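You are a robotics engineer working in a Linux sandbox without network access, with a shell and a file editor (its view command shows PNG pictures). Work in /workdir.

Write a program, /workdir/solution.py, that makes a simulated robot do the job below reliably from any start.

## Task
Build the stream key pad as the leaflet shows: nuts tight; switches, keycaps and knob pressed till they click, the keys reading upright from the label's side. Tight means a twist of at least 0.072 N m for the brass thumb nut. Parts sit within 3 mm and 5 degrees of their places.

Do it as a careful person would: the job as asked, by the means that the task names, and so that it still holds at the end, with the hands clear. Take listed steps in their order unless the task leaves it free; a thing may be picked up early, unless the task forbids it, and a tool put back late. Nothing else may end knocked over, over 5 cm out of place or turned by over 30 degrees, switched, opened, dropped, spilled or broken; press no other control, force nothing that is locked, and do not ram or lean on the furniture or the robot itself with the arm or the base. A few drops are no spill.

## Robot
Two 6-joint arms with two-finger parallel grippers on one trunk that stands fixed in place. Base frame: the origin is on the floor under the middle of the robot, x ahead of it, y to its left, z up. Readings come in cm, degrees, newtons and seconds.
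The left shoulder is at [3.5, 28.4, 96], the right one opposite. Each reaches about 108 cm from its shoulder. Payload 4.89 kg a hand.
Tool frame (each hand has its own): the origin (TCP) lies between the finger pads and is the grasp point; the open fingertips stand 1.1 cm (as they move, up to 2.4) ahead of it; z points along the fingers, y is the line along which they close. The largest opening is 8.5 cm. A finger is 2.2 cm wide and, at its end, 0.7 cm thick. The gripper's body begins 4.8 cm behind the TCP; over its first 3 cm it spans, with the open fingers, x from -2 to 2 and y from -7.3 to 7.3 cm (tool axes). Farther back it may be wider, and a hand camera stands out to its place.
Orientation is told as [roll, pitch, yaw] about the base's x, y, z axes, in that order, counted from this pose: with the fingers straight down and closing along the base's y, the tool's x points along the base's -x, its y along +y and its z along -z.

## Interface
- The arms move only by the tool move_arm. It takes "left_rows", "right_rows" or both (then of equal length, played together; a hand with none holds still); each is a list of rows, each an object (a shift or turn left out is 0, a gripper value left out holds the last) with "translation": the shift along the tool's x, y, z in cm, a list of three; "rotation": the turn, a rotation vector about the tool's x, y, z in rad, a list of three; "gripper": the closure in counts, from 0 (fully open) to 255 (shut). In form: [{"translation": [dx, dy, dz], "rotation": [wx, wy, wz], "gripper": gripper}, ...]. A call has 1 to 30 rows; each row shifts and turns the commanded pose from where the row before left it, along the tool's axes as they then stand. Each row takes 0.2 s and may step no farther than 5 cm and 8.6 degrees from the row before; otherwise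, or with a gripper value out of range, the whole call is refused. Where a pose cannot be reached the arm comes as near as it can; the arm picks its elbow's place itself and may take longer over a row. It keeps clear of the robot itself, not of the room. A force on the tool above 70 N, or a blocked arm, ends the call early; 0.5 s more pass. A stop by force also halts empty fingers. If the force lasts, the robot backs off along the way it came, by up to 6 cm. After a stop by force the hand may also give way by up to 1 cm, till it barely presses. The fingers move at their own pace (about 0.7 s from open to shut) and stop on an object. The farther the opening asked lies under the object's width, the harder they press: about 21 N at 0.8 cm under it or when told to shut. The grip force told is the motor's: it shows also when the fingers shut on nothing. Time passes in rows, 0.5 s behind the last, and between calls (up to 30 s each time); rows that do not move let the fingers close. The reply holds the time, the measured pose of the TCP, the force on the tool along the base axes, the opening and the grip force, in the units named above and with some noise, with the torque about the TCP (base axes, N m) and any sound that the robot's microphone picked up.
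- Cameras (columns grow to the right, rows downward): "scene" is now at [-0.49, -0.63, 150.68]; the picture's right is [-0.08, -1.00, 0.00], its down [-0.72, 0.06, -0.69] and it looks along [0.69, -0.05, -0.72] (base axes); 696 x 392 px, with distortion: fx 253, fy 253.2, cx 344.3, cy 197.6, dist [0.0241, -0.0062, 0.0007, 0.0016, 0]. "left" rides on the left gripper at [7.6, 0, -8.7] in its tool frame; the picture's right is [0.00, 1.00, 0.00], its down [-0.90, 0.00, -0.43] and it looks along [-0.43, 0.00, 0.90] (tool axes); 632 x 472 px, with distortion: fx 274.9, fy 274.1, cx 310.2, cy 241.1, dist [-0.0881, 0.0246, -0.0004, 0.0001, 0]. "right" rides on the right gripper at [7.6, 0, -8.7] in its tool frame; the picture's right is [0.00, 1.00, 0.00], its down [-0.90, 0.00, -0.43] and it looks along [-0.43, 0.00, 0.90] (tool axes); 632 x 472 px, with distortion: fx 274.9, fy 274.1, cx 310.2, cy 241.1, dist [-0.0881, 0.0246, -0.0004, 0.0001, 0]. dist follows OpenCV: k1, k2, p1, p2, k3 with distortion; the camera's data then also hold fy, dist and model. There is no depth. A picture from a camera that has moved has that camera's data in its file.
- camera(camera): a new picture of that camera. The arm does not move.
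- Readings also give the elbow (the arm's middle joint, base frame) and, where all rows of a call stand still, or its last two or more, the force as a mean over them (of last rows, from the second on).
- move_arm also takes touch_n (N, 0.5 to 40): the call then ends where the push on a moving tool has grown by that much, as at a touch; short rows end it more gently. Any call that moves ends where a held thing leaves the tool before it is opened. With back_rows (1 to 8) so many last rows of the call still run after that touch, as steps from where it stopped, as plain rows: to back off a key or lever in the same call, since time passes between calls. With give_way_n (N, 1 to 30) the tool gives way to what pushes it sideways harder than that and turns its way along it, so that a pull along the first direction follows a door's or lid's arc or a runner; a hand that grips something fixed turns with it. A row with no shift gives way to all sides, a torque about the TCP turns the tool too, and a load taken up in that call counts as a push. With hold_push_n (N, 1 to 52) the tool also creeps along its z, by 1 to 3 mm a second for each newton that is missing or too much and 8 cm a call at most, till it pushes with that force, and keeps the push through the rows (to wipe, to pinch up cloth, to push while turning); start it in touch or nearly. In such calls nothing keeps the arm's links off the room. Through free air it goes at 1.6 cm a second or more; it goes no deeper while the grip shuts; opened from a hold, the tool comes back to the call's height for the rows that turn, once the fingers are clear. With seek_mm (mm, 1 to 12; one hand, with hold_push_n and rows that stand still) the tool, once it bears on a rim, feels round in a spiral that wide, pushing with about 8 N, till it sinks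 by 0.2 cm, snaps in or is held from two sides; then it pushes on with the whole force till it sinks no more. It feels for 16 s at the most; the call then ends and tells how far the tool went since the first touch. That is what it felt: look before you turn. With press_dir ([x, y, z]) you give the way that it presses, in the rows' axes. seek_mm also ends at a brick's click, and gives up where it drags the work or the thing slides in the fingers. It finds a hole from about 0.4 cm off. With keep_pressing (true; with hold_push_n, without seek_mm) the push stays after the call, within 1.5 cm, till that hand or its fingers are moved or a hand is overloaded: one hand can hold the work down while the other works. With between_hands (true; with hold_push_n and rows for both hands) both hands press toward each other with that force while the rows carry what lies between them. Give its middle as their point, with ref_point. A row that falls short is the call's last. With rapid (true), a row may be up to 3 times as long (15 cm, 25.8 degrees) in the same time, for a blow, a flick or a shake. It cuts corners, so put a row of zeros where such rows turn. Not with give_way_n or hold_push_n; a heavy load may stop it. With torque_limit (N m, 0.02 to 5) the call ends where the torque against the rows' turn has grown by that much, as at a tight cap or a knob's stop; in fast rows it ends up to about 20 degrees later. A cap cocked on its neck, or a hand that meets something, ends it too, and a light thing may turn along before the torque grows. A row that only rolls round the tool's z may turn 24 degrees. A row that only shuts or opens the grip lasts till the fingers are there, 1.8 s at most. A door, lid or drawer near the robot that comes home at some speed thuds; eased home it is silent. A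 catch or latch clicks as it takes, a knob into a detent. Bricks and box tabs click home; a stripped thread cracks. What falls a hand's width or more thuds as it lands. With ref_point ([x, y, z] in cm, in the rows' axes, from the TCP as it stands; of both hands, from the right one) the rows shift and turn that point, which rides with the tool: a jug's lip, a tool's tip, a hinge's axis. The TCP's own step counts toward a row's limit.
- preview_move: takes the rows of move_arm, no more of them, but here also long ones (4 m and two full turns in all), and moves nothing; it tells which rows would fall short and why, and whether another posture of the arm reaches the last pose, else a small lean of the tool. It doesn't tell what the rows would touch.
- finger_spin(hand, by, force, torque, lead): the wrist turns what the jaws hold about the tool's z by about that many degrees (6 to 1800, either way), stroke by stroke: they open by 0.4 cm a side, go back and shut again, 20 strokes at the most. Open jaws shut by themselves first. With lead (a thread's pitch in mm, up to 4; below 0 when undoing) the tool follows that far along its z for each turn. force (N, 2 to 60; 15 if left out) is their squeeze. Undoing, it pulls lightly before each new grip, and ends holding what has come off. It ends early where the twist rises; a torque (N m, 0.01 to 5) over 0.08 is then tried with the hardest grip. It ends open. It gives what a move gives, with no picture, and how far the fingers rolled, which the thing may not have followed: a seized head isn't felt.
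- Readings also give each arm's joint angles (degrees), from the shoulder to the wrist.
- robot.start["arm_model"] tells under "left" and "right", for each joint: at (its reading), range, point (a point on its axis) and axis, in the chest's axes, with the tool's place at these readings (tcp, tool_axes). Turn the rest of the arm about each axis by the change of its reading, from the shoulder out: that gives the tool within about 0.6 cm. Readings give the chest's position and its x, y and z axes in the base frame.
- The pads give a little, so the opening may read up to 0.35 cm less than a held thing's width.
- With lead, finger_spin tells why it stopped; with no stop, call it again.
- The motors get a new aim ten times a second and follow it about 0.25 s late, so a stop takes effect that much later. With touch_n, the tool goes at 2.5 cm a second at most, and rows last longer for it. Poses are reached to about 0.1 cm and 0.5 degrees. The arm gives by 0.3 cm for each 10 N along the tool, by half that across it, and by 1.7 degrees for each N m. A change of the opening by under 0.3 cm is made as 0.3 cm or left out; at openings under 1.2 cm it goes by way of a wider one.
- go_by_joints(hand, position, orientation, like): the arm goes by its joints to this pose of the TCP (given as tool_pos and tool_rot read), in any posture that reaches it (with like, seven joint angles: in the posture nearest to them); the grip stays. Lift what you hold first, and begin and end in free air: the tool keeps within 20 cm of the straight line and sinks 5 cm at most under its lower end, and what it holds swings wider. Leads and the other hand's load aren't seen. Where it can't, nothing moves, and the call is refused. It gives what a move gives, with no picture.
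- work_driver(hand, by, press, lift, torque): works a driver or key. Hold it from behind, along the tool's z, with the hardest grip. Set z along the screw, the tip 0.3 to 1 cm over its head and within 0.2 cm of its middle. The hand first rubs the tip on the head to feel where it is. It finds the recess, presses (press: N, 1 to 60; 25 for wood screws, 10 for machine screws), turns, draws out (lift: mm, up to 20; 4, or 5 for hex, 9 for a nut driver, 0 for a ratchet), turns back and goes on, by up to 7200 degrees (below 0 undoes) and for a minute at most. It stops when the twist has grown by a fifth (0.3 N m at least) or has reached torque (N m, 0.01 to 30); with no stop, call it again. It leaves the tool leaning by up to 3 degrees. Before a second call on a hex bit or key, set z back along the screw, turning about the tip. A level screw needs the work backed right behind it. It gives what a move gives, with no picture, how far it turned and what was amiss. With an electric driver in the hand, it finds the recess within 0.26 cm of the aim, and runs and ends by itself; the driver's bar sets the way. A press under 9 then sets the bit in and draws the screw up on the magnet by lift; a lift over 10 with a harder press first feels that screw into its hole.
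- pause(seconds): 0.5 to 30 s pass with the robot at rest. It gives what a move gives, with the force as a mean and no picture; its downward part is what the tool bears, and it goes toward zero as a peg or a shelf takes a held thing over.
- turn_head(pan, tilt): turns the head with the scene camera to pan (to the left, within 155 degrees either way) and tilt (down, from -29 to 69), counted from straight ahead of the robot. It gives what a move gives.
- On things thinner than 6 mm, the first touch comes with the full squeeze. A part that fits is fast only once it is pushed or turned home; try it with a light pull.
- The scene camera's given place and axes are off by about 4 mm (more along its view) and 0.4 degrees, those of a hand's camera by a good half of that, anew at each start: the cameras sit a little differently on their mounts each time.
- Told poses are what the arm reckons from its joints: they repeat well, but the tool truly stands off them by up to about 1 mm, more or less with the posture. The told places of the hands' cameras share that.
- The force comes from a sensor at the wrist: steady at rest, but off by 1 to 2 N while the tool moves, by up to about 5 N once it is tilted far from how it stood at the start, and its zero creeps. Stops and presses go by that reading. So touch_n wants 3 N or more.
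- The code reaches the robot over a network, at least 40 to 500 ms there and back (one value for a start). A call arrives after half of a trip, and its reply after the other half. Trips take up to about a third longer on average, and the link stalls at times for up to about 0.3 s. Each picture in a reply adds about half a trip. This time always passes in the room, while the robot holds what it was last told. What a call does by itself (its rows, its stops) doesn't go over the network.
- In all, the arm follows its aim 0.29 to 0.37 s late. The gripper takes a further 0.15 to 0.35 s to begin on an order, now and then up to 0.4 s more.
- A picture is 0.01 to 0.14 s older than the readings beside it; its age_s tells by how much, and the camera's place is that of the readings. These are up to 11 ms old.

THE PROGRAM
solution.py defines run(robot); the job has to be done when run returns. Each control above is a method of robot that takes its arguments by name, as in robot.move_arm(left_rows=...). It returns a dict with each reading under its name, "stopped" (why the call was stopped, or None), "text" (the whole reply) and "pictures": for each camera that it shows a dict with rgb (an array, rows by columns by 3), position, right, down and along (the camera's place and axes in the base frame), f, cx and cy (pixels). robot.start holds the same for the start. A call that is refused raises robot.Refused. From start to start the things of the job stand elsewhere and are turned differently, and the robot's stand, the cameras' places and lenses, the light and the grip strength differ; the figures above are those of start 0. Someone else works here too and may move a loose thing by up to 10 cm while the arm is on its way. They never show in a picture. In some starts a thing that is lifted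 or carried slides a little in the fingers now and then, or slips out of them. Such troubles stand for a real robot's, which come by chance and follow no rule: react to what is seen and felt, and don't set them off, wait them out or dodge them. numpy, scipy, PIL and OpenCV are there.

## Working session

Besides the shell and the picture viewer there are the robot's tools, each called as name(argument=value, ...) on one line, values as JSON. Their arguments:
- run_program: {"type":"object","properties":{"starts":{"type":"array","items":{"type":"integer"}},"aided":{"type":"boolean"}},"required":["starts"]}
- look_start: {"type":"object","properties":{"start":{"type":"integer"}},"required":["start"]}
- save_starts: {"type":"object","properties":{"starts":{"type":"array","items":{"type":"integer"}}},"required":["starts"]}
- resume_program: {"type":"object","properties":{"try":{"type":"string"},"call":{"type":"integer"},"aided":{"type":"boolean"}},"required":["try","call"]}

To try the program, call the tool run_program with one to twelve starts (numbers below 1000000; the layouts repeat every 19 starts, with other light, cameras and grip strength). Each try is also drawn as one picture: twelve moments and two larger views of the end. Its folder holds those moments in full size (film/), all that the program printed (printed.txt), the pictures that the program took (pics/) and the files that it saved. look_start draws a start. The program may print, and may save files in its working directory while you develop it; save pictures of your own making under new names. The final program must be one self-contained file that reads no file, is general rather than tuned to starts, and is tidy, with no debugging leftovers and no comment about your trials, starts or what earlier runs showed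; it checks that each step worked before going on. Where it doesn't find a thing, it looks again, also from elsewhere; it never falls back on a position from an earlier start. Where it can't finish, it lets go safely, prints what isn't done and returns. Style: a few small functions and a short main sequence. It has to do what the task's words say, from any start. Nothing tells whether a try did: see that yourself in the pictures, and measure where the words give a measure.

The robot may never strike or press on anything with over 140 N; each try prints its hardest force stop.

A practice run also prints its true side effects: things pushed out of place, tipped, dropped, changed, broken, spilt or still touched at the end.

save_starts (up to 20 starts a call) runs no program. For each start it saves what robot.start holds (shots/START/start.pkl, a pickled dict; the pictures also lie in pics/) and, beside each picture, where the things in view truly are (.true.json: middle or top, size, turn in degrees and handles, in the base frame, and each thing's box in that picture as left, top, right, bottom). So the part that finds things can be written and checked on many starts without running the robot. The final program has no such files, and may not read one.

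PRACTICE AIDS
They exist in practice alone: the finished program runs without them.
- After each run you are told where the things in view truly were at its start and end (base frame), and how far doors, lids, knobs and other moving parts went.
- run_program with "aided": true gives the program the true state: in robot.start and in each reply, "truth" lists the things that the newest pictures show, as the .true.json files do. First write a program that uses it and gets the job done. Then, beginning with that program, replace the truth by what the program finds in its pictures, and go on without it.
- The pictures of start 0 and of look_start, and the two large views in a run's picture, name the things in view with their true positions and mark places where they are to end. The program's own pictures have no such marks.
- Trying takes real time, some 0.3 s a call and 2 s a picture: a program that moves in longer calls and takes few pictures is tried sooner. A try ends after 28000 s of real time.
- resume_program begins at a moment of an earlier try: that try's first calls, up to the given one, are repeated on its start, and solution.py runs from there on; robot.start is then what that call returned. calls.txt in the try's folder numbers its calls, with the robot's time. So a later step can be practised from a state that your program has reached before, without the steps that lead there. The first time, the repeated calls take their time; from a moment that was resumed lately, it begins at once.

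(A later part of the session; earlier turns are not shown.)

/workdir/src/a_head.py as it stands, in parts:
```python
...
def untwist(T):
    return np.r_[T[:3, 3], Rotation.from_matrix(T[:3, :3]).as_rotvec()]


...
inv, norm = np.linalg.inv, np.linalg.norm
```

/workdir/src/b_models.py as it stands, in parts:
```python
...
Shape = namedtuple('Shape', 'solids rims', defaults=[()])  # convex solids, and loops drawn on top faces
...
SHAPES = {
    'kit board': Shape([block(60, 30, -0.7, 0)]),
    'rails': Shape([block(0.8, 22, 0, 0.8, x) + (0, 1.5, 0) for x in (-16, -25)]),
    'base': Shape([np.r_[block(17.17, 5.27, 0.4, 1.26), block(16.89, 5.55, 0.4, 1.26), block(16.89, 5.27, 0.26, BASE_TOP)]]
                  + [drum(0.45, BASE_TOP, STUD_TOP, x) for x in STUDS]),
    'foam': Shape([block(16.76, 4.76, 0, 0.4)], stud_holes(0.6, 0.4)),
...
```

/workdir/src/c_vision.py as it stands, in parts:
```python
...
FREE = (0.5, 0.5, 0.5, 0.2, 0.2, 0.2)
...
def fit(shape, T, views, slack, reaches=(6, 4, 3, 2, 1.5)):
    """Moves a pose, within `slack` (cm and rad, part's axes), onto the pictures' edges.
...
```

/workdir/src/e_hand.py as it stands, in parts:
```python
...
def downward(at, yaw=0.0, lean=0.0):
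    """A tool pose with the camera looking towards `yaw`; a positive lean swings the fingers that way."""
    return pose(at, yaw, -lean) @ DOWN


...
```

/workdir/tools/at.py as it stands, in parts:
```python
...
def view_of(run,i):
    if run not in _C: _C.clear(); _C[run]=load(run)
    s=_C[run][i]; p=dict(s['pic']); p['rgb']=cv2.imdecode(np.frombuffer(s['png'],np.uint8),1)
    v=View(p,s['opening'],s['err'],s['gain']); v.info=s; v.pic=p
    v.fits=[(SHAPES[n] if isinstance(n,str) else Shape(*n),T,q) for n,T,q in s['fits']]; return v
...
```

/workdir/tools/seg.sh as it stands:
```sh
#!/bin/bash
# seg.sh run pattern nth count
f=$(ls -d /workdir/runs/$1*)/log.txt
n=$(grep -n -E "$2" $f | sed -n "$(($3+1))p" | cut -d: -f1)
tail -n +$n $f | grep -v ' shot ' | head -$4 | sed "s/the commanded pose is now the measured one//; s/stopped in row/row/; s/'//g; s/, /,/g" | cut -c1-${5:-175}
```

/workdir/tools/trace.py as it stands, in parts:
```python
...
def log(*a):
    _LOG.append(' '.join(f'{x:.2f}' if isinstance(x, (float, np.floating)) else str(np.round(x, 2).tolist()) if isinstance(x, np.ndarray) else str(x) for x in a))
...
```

View /workdir/scratch/a.png

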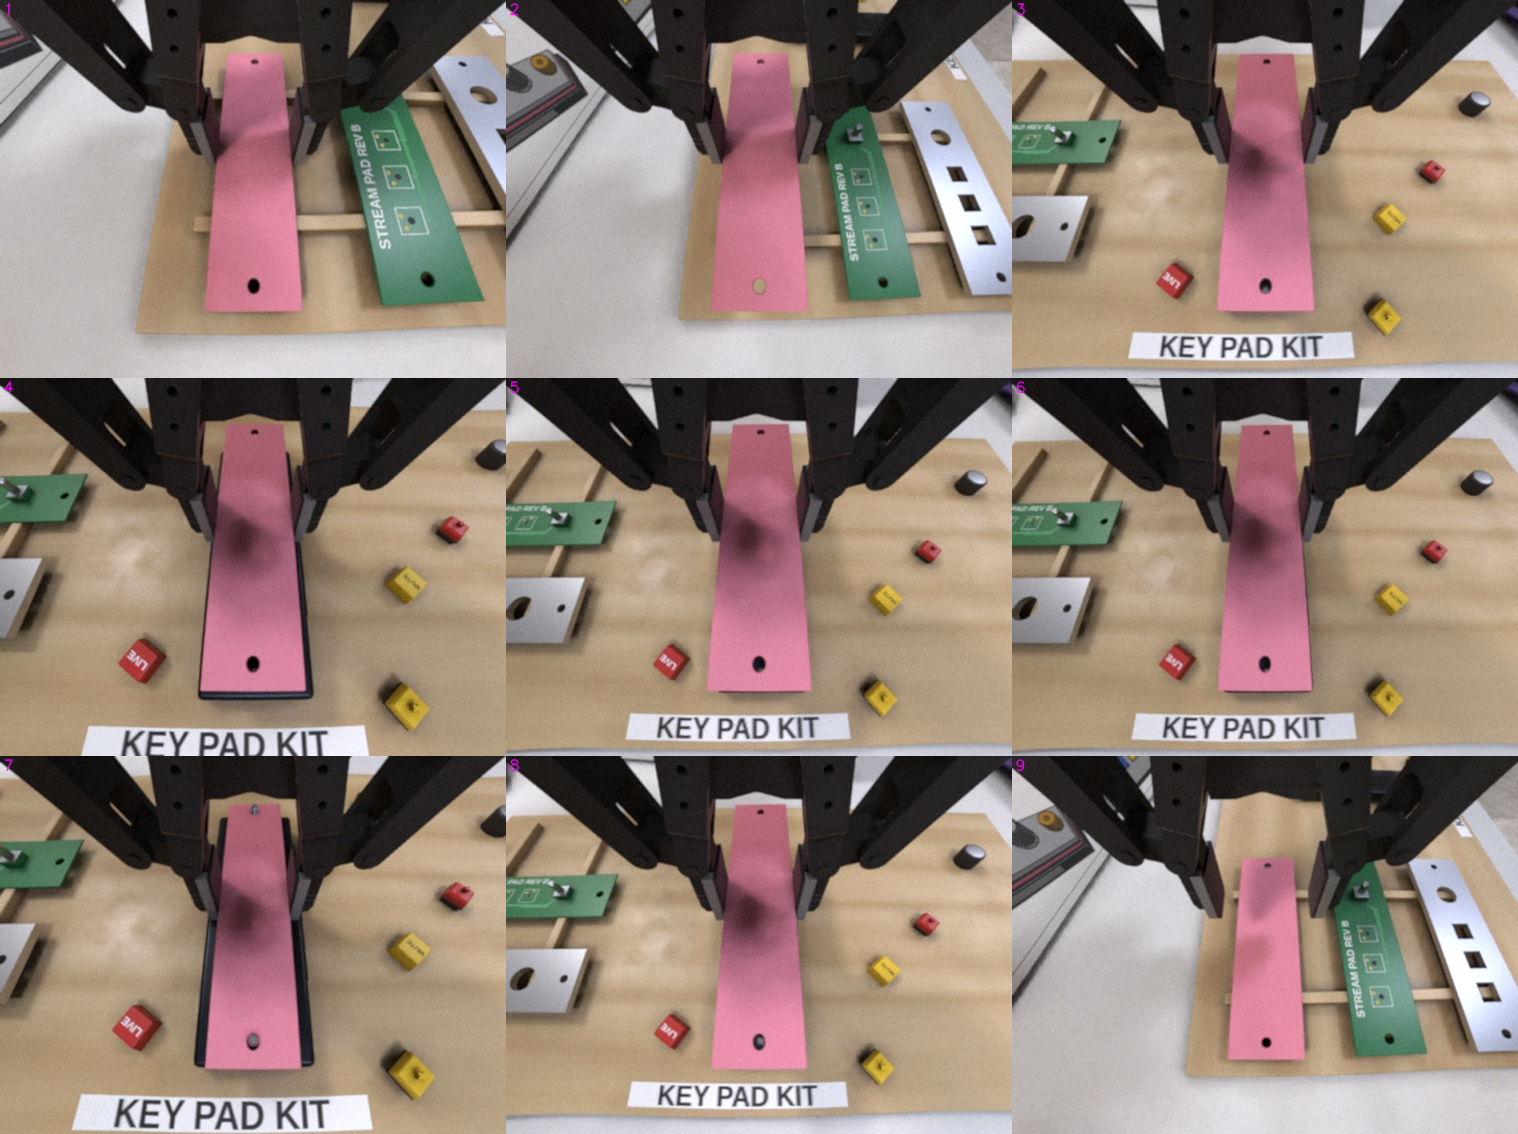

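```bash
cd /workdir; grep -h -A1 seek_mm runs/0*/log.txt runs/00*/printed.txt 2>/dev/null | sed "s/, /,/g; s/the commanded pose is now the measured one//" | cut -c1-300 | head -14; echo; grep -h -o -E "heard[^/]*" runs/0*/log.txt | sort | uniq -c; echo; grep -h finger_spin runs/011_start39/log.txt | sed "s/, /,/g" | cut -c1-330 | head -9
```

```text
  #662 1531.1 r {'hold_push_n': 10,'seek_mm': 3} [72.15,-9.65,77.74] [-0.8,-0.3,45.8] F[-0.1,0.2,2.9] Tz0.03 w1.47 36.5 the right tool went since the first touch: [-0.04,0.31,-0.35] / stopped in row 5 (right hand): it sank and bears again,or is held from two sides; 
sought [-0.21,0.3,-0.06,0.6,-0.31,-1.06]
--
  #12 173.0 l {'hold_push_n': 8,'seek_mm': 4} [72.05,-1.92,77.02] [0.0,-0.1,-0.2] F[0.1,0.5,2.1] Tz0.04 w4.08 5.6 the left tool went since the first touch: [0.0,0.01,-0.6] / stopped in row 5 (left hand): it sank and bears again,or is held from two sides; 
sought [-0.25,0.05,-1.2,0.0,-0.1,0.0]
--
  #22 187.6 l {'hold_push_n': 8,'seek_mm': 4} [71.57,-1.98,76.31] [0.1,0.1,-0.1] F[-0.1,0.3,1.5] Tz0.02 w3.72 12.2 the left tool went since the first touch: [-0.09,-0.24,-0.76] / stopped in row 5 (left hand): it sank and bears again,or is held from two sides; 
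sought [0.22,0.01,-0.47,-0.1,0.1,-0.1]

      8 heard: snap

  #226 430.5 r finger_spin{'by': 1800,'lead': 0.7,'torque': 0.085} [70.21,10.81,78.37] [0.8,-0.2,-125.0] F[0.4,-1.2,0.7] Tz0.01 w2.87 0.2 fingers rolled: 1060.0 / strokes: 7
  #227 493.1 r finger_spin{'by': 1800,'lead': 0.7,'torque': 0.085} [70.12,10.77,78.24] [0.2,-0.3,-125.2] F[-0.3,-0.6,0.1] Tz0.01 w2.84 0.1 fingers rolled: 900.0 / strokes: 6
  #228 538.2 r finger_spin{'by': 1800,'lead': 0.7,'torque': 0.085} [70.12,10.81,78.22] [-0.5,0.1,45.5] F[-0.1,-0.6,-0.2] Tz-0.01 w2.81 0.0 fingers rolled: 361.0 / strokes: 5 / stopped: the twist at the wrist rose to the torque asked for
  #229 550.9 r finger_spin{'by': 60,'lead': 0.7,'torque': 0.11} [70.11,10.81,78.23] [-0.5,0.2,44.8] F[-0.8,-0.5,0.0] Tz0.01 w2.81 0.0 fingers rolled: 0.0 / strokes: 2 / stopped: the twist at the wrist rose to the torque asked for
  #273 688.0 r finger_spin{'by': 1800,'lead': 0.7,'torque': 0.085} [80.63,0.38,77.93] [0.6,0.2,-134.2] F[0.4,-0.9,0.4] Tz0.01 w2.87 0.1 fingers rolled: 1050.0 / strokes: 7
  #274 750.0 r finger_spin{'by': 1800,'lead': 0.7,'torque': 0.085} [80.58,0.36,77.72] [0.8,-0.5,-134.4] F[0.2,-0.9,-0.4] Tz0.0 w2.84 0.0 fingers rolled: 900.0 / strokes: 6
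  #275 785.2 r finger_spin{'by': 1800,'lead': 0.7,'torque': 0.085} [80.59,0.38,77.66] [-0.9,-0.3,8.5] F[0.1,-1.3,0.2] Tz0.0 w2.84 0.1 fingers rolled: 201.0 / strokes: 4 / stopped: the twist at the wrist rose to the torque asked for
  #276 798.0 r finger_spin{'by': 60,'lead': 0.7,'torque': 0.11} [80.6,0.36,77.67] [-0.6,-0.3,-1.3] F[0.3,-1.2,-0.1] Tz-0.01 w2.84 0.0 fingers rolled: 0.0 / strokes: 2 / stopped: the twist at the wrist rose to the torque asked for
  #290 830.6 l finger_spin{'by': 1800,'lead': 0.7,'torque': 0.085} [70.29,10.64,77.87] [0.1,-0.4,-28.5] F[-0.7,0.0,0.9] Tz0.01 w2.84 0.0 fingers rolled: 0.0 / strokes: 2 / stopped: the twist at the wrist rose to the torque asked for
```

```bash
cd /workdir; grep -n -E "^(held|TROUBLE|grasp .*switch)" runs/011_start42/log.txt | sed "s/, /,/g" | cut -c1-150 | tail -32; tools/seg.sh 011_start42 "^grasp foam" 0 9 200; tools/seg.sh 011_start42 "^grasp red switch" 0 13 200
```

```text
113:held [0.09,0.07,-0.64,0.19,-4.24,-0.12] 0.32 4.51
114:TROUBLE the foam has slipped in the fingers
163:held [-0.06,-0.01,-0.77,-2.44,0.25,0.01] 0.80 4.47
195:held [0.03,-0.0,0.03,0.5,0.12,0.18] 0.93 4.81
227:held [0.04,0.0,-0.05,0.09,0.1,-0.03] 0.99 4.81
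269:held [-0.02,0.04,-0.0,1.68,0.79,-0.0] 0.94 1.89
331:held [-0.01,-0.04,-0.0,-1.54,0.42,0.0] 1.00 1.85
369:grasp red switch right [72.55,-21.68,72.73] y135.8 t0.0 cost 0.17 open 2.90 turn 90 [0.0,-0.0,3.01,-0.0,-0.0,-90.01]
384:held [0.0,-0.0,0.0,0.0,0.0,-0.0] 0.00 0.57
385:TROUBLE the red switch has slipped in the fingers
435:grasp red switch right [72.15,-18.44,73.62] y125.6 t101.2 cost 31.81 open 1.90 turn None [-2.65,0.11,0.28,-137.64,2.34,113.14]
462:grasp red switch right [81.23,-12.26,73.59] y-152.9 t100.3 cost 20.18 open 2.90 turn None [-0.11,2.07,1.54,-56.19,53.86,80.57]
482:grasp red switch right [81.59,-12.56,72.76] y-150.6 t0.0 cost 0.08 open 2.90 turn 180 [-0.0,-0.0,3.01,0.0,0.0,180.01]
496:held [-0.15,-0.02,-0.0,-0.38,-1.66,0.98] 0.55 1.47
497:TROUBLE the red switch has slipped in the fingers
533:grasp red switch right [81.57,-12.53,72.76] y-164.8 t0.0 cost 0.06 open 2.90 turn 180 [0.0,-0.0,3.01,0.0,-0.0,180.01]
547:held [-0.08,0.01,-0.0,0.45,-1.54,-1.61] 0.40 1.45
548:TROUBLE the red switch has slipped in the fingers
584:grasp red switch right [81.48,-12.5,72.77] y-165.3 t0.0 cost 0.06 open 2.90 turn 180 [0.0,0.0,3.01,0.0,-0.0,180.01]
598:held [-0.08,-0.02,-0.0,-0.6,-1.58,0.6] 0.37 1.47
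599:TROUBLE the red switch has slipped in the fingers
635:grasp red switch right [81.5,-12.46,72.8] y-165.1 t0.0 cost 0.06 open 2.90 turn 180 [-0.0,0.0,3.01,0.0,-0.0,180.01]
650:held [0.03,0.0,0.0,0.01,1.03,0.05] 0.54 0.67
673:TROUBLE the red switch does not sit right
703:grasp red switch right [74.28,-15.11,72.79] y22.2 t0.0 cost 0.49 open 2.90 turn 90 [-0.0,0.0,3.01,-0.0,-0.0,-90.01]
717:held [0.01,-0.05,-0.0,2.56,0.3,4.33] 0.38 1.47
718:TROUBLE the red switch has slipped in the fingers
754:grasp red switch right [81.51,-12.49,72.78] y-165.7 t0.0 cost 0.06 open 2.90 turn 180 [-0.0,-0.0,3.01,0.0,0.0,180.01]
768:held [-0.14,-0.02,-0.0,-0.42,-0.7,0.74] 0.56 1.47
787:TROUBLE the red switch does not sit right
grasp foam left [89.53,9.5,73.5] y-90.2 t0.0 cost 0.77 open 6.16 turn 0 [-0.0,0.0,2.01,-0.0,-0.0,-0.0]
  #94 177.5 l  [89.46,9.44,80.22] [0.0,0.0,-90.0] F[0.2,-0.3,0.5] Tz0.01 w6.24 0.0 
  #95 179.1 l  [89.45,9.42,77.45] [0.0,0.0,-90.0] F[0.0,0.3,0.5] Tz0.02 w6.24 0.0 
  #96 181.2 l {touch_n: 4} [89.43,9.45,75.48] [0.0,0.0,-90.0] F[0.3,0.3,0.7] Tz0.02 w6.24 0.1 
  #97 182.8 l  [89.43,9.44,75.51] [0.0,0.0,-90.0] F[0.4,0.2,1.0] Tz-0.02 w4.33 3.6 
  #98 183.9 l  [89.43,9.44,75.51] [0.0,0.0,-90.0] F[0.1,0.4,0.8] Tz0.02 w4.33 2.9 
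  #99 185.5 l  [89.47,9.43,80.21] [0.0,0.0,-90.0] F[0.0,0.5,-0.6] Tz0.01 w4.51 0.0 row 4 (left hand): the held thing left the tool; 
  #100 186.8 l  [89.45,9.43,80.35] [0.0,0.0,-90.0] F[0.1,0.3,-0.5] Tz0.0 w4.51 0.1 
  #101 191.6 l  [71.91,-3.11,80.35] [0.1,-0.3,45.1] F[0.3,0.5,-0.3] Tz0.01 w4.51 0.1 
grasp red switch right [72.55,-21.68,72.73] y135.8 t0.0 cost 0.17 open 2.90 turn 90 [0.0,-0.0,3.01,-0.0,-0.0,-90.01]
  #315 919.0 r  [72.63,-21.6,80.17] [0.0,0.0,45.8] F[1.0,0.8,-0.5] Tz0.02 w2.88 0.0 
  #316 920.6 r  [72.64,-21.62,77.62] [0.0,0.0,45.9] F[-0.1,0.5,0.0] Tz0.03 w2.88 0.1 
  #317 922.7 r {touch_n: 4} [72.65,-21.61,75.68] [0.0,0.0,45.9] F[1.2,0.4,0.0] Tz0.03 w2.88 0.1 
  #318 924.2 r  [72.65,-21.61,75.68] [0.0,0.0,45.9] F[0.9,0.6,0.1] Tz0.03 w1.45 35.6 
  #319 925.4 r  [72.65,-21.61,75.68] [0.0,0.0,45.9] F[0.9,0.4,0.0] Tz0.02 w1.45 35.5 
  #320 927.2 r  [72.61,-21.62,80.14] [0.1,0.0,45.9] F[1.3,0.5,-1.3] Tz0.01 w1.45 35.7 
  #321 928.6 r  [70.0,-11.15,80.1] [-0.3,0.2,45.3] F[1.3,0.2,-0.6] Tz0.01 w0.57 0.1 row 3 (right hand): the held thing left the tool; 
  #322 930.1 r  [68.77,-6.21,80.15] [-0.1,0.0,45.3] F[1.3,0.3,0.1] Tz0.01 w0.57 0.1 
  #324 932.4 r  [75.79,-13.32,80.21] [-0.1,0.0,45.3] F[0.1,1.2,-0.1] Tz0.03 w0.57 0.0 
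track [-0.01,-0.04,-0.05,-0.0,0.0,-0.27] 0.83
  #326 934.5 r  [72.31,-9.85,80.28] [-0.1,0.0,44.8] F[0.9,0.6,-1.1] Tz0.02 w0.57 0.0 
held [0.0,-0.0,0.0,0.0,0.0,-0.0] 0.00 0.57
```

```bash
cd /workdir; python3 - <<'EOF'
import re,glob
for f in sorted(glob.glob('runs/011*/log.txt')):
    L=open(f).read().split('\n'); out=''
    for i,l in enumerate(L):
        if 'finger_spin' in l:
            z=lambda l:re.search(r'\[[-\d.]+,[-\d.]+,([-\d.]+)\]',l)[1]
            if 'finger_spin' not in L[i-1]:
                p=L[i-2] if L[i-1].startswith('down') else L[i-1]
                out+=f"\n{f[14:16]} {l.split()[2]} {L[i-1][:30] if L[i-1].startswith('down') else ''} start {z(p)} Fz {re.search(r'F.*?,.*?,(.*?)]',p)[1]}:"
            out+=f" {z(l)} ({re.search(r'rolled: ([-0-9]+)',l)[1]}{'T' if 'rose' in l else ''} {re.search(r'F.*?,.*?,(.*?)]',l)[1]})"
    print(out,end='')
EOF
```

```text
38 r down [-0.03, 0.03, -0.39, -0.1 start 78.2 Fz 1.2: 78.02 (1050 0.0) 77.87 (900 0.7) 77.77 (380T 0.0) 77.77 (1T -0.7)
38 l down [-0.0, 0.05, -1.22, 0.0,  start 78.75 Fz 0.6: 78.79 (1060 0.2) 78.67 (900 0.3) 78.72 (900 0.1) 78.7 (900 0.0) 78.79 (900 0.3)
39 r down [-0.01, -0.01, -0.38, -0. start 78.2 Fz -3.1: 78.37 (1060 0.7) 78.24 (900 0.1) 78.22 (361T -0.2) 78.23 (0T 0.0)
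39 r down [0.01, 0.05, -0.33, 0.0,  start 78.23 Fz 0.7: 77.93 (1050 0.4) 77.72 (900 -0.4) 77.66 (201T 0.2) 77.67 (0T -0.1)
39 l  start 77.86 Fz 1.5: 77.87 (0T 0.9) 77.88 (1T 1.1)
40 r down [0.03, 0.06, -0.52, -0.0, start 78.2 Fz 0.9: 78.04 (1050 0.3) 77.99 (900 0.2) 77.97 (227T 0.2) 77.97 (0T 0.0)
40 l down [0.03, -0.01, -0.46, 0.2, start 78.3 Fz -0.1: 78.01 (1050 -1.1) 77.88 (900 -0.6) 77.89 (227T -0.6) 77.87 (0T -0.4)
40 r  start 77.82 Fz 0.7: 77.84 (0T 0.6) 77.84 (1T 0.7)
42 r down [0.0, 0.04, -0.28, -0.1,  start 78.26 Fz 0.4: 78.01 (1040 -0.1) 77.9 (900 -1.0) 77.84 (203T -1.1) 77.86 (1T -0.4)
42 r down [-0.07, 0.05, -0.34, 0.2, start 78.19 Fz -0.1: 78.09 (1060 -0.7) 77.85 (900 0.0) 77.8 (203T -0.8) 77.8 (12T -0.1)
42 r  start 78.08 Fz 0.7: 78.1 (0T -0.3) 78.11 (1T -0.3)
53 r down [-0.03, -0.01, -0.47, -0. start 78.31 Fz 1.3: 78.23 (1040 0.0) 77.96 (900 0.0) 77.95 (227T 0.3) 77.94 (0T -0.1)
53 r down [-0.02, -0.01, -0.52, 0.1 start 78.44 Fz -0.2: 78.32 (1050 0.2) 78.2 (900 -0.2) 78.2 (361T 0.0) 78.2 (0T -0.3)
53 l  start 77.88 Fz 0.3: 77.89 (0T 0.3) 77.9 (1T -0.1)
```

```bash
cd /workdir; cat > scratch/t35.py <<'EOF'
exec(open('/workdir/tools/at.py').read())
for run,ids in (('012_start38',(2,3,5,6,8)),):
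  for i in ids:
    v=view_of(run,i); op=v.info['opening']; grip=inv(downward((0,0,2.01+(0.06 if i<4 else -0.55))))
    out=[]
    for extra in (-0.1,0,0.1,0.2,0.3):
        S=Shape(*([p*(1,(op+extra)/4.76,1) for p in pieces] for pieces in SHAPES['foam']))
        T,q=fit(S,v.tool@grip,[v],FREE); out.append(f'{extra}: {np.round(untwist(inv(v.tool@grip)@T)*[1,1,1,57,57,57],2)[[0,1,2,4,5]]} {q:.2f}')
    print(i,op,*out[1:4])
EOF
python3 scratch/t35.py
```

```text
2 4.08 0: [ 0.05 -0.01 -0.16 -0.57 -0.07] 0.76 0.1: [ 0.03 -0.01 -0.32 -1.78 -0.15] 0.60 0.2: [-0.   -0.05 -0.45 -2.97 -0.57] 0.59
3 4.08 0: [ 0.06 -0.01 -0.16 -0.38 -0.16] 0.89 0.1: [ 0.04 -0.   -0.3  -1.48 -0.11] 0.79 0.2: [ 0.02  0.03 -0.43 -2.55  0.13] 0.69
5 4.08 0: [ 0.05 -0.01 -0.1  -0.12 -0.22] 0.88 0.1: [ 0.03 -0.   -0.31 -0.34 -0.2 ] 0.83 0.2: [ 0.01  0.   -0.56 -0.18 -0.22] 0.74
6 3.72 0: [ 0.05 -0.01 -0.21 -0.34 -0.25] 0.87 0.1: [ 0.02 -0.   -0.48 -0.21 -0.25] 0.73 0.2: [-0.    0.04 -0.52 -2.27  0.02] 0.68
8 3.72 0: [ 0.05 -0.01 -0.22  0.57 -0.15] 0.84 0.1: [ 0.04  0.01 -0.37 -0.35 -0.02] 0.70 0.2: [ 0.01  0.04 -0.47 -1.6   0.17] 0.62
```

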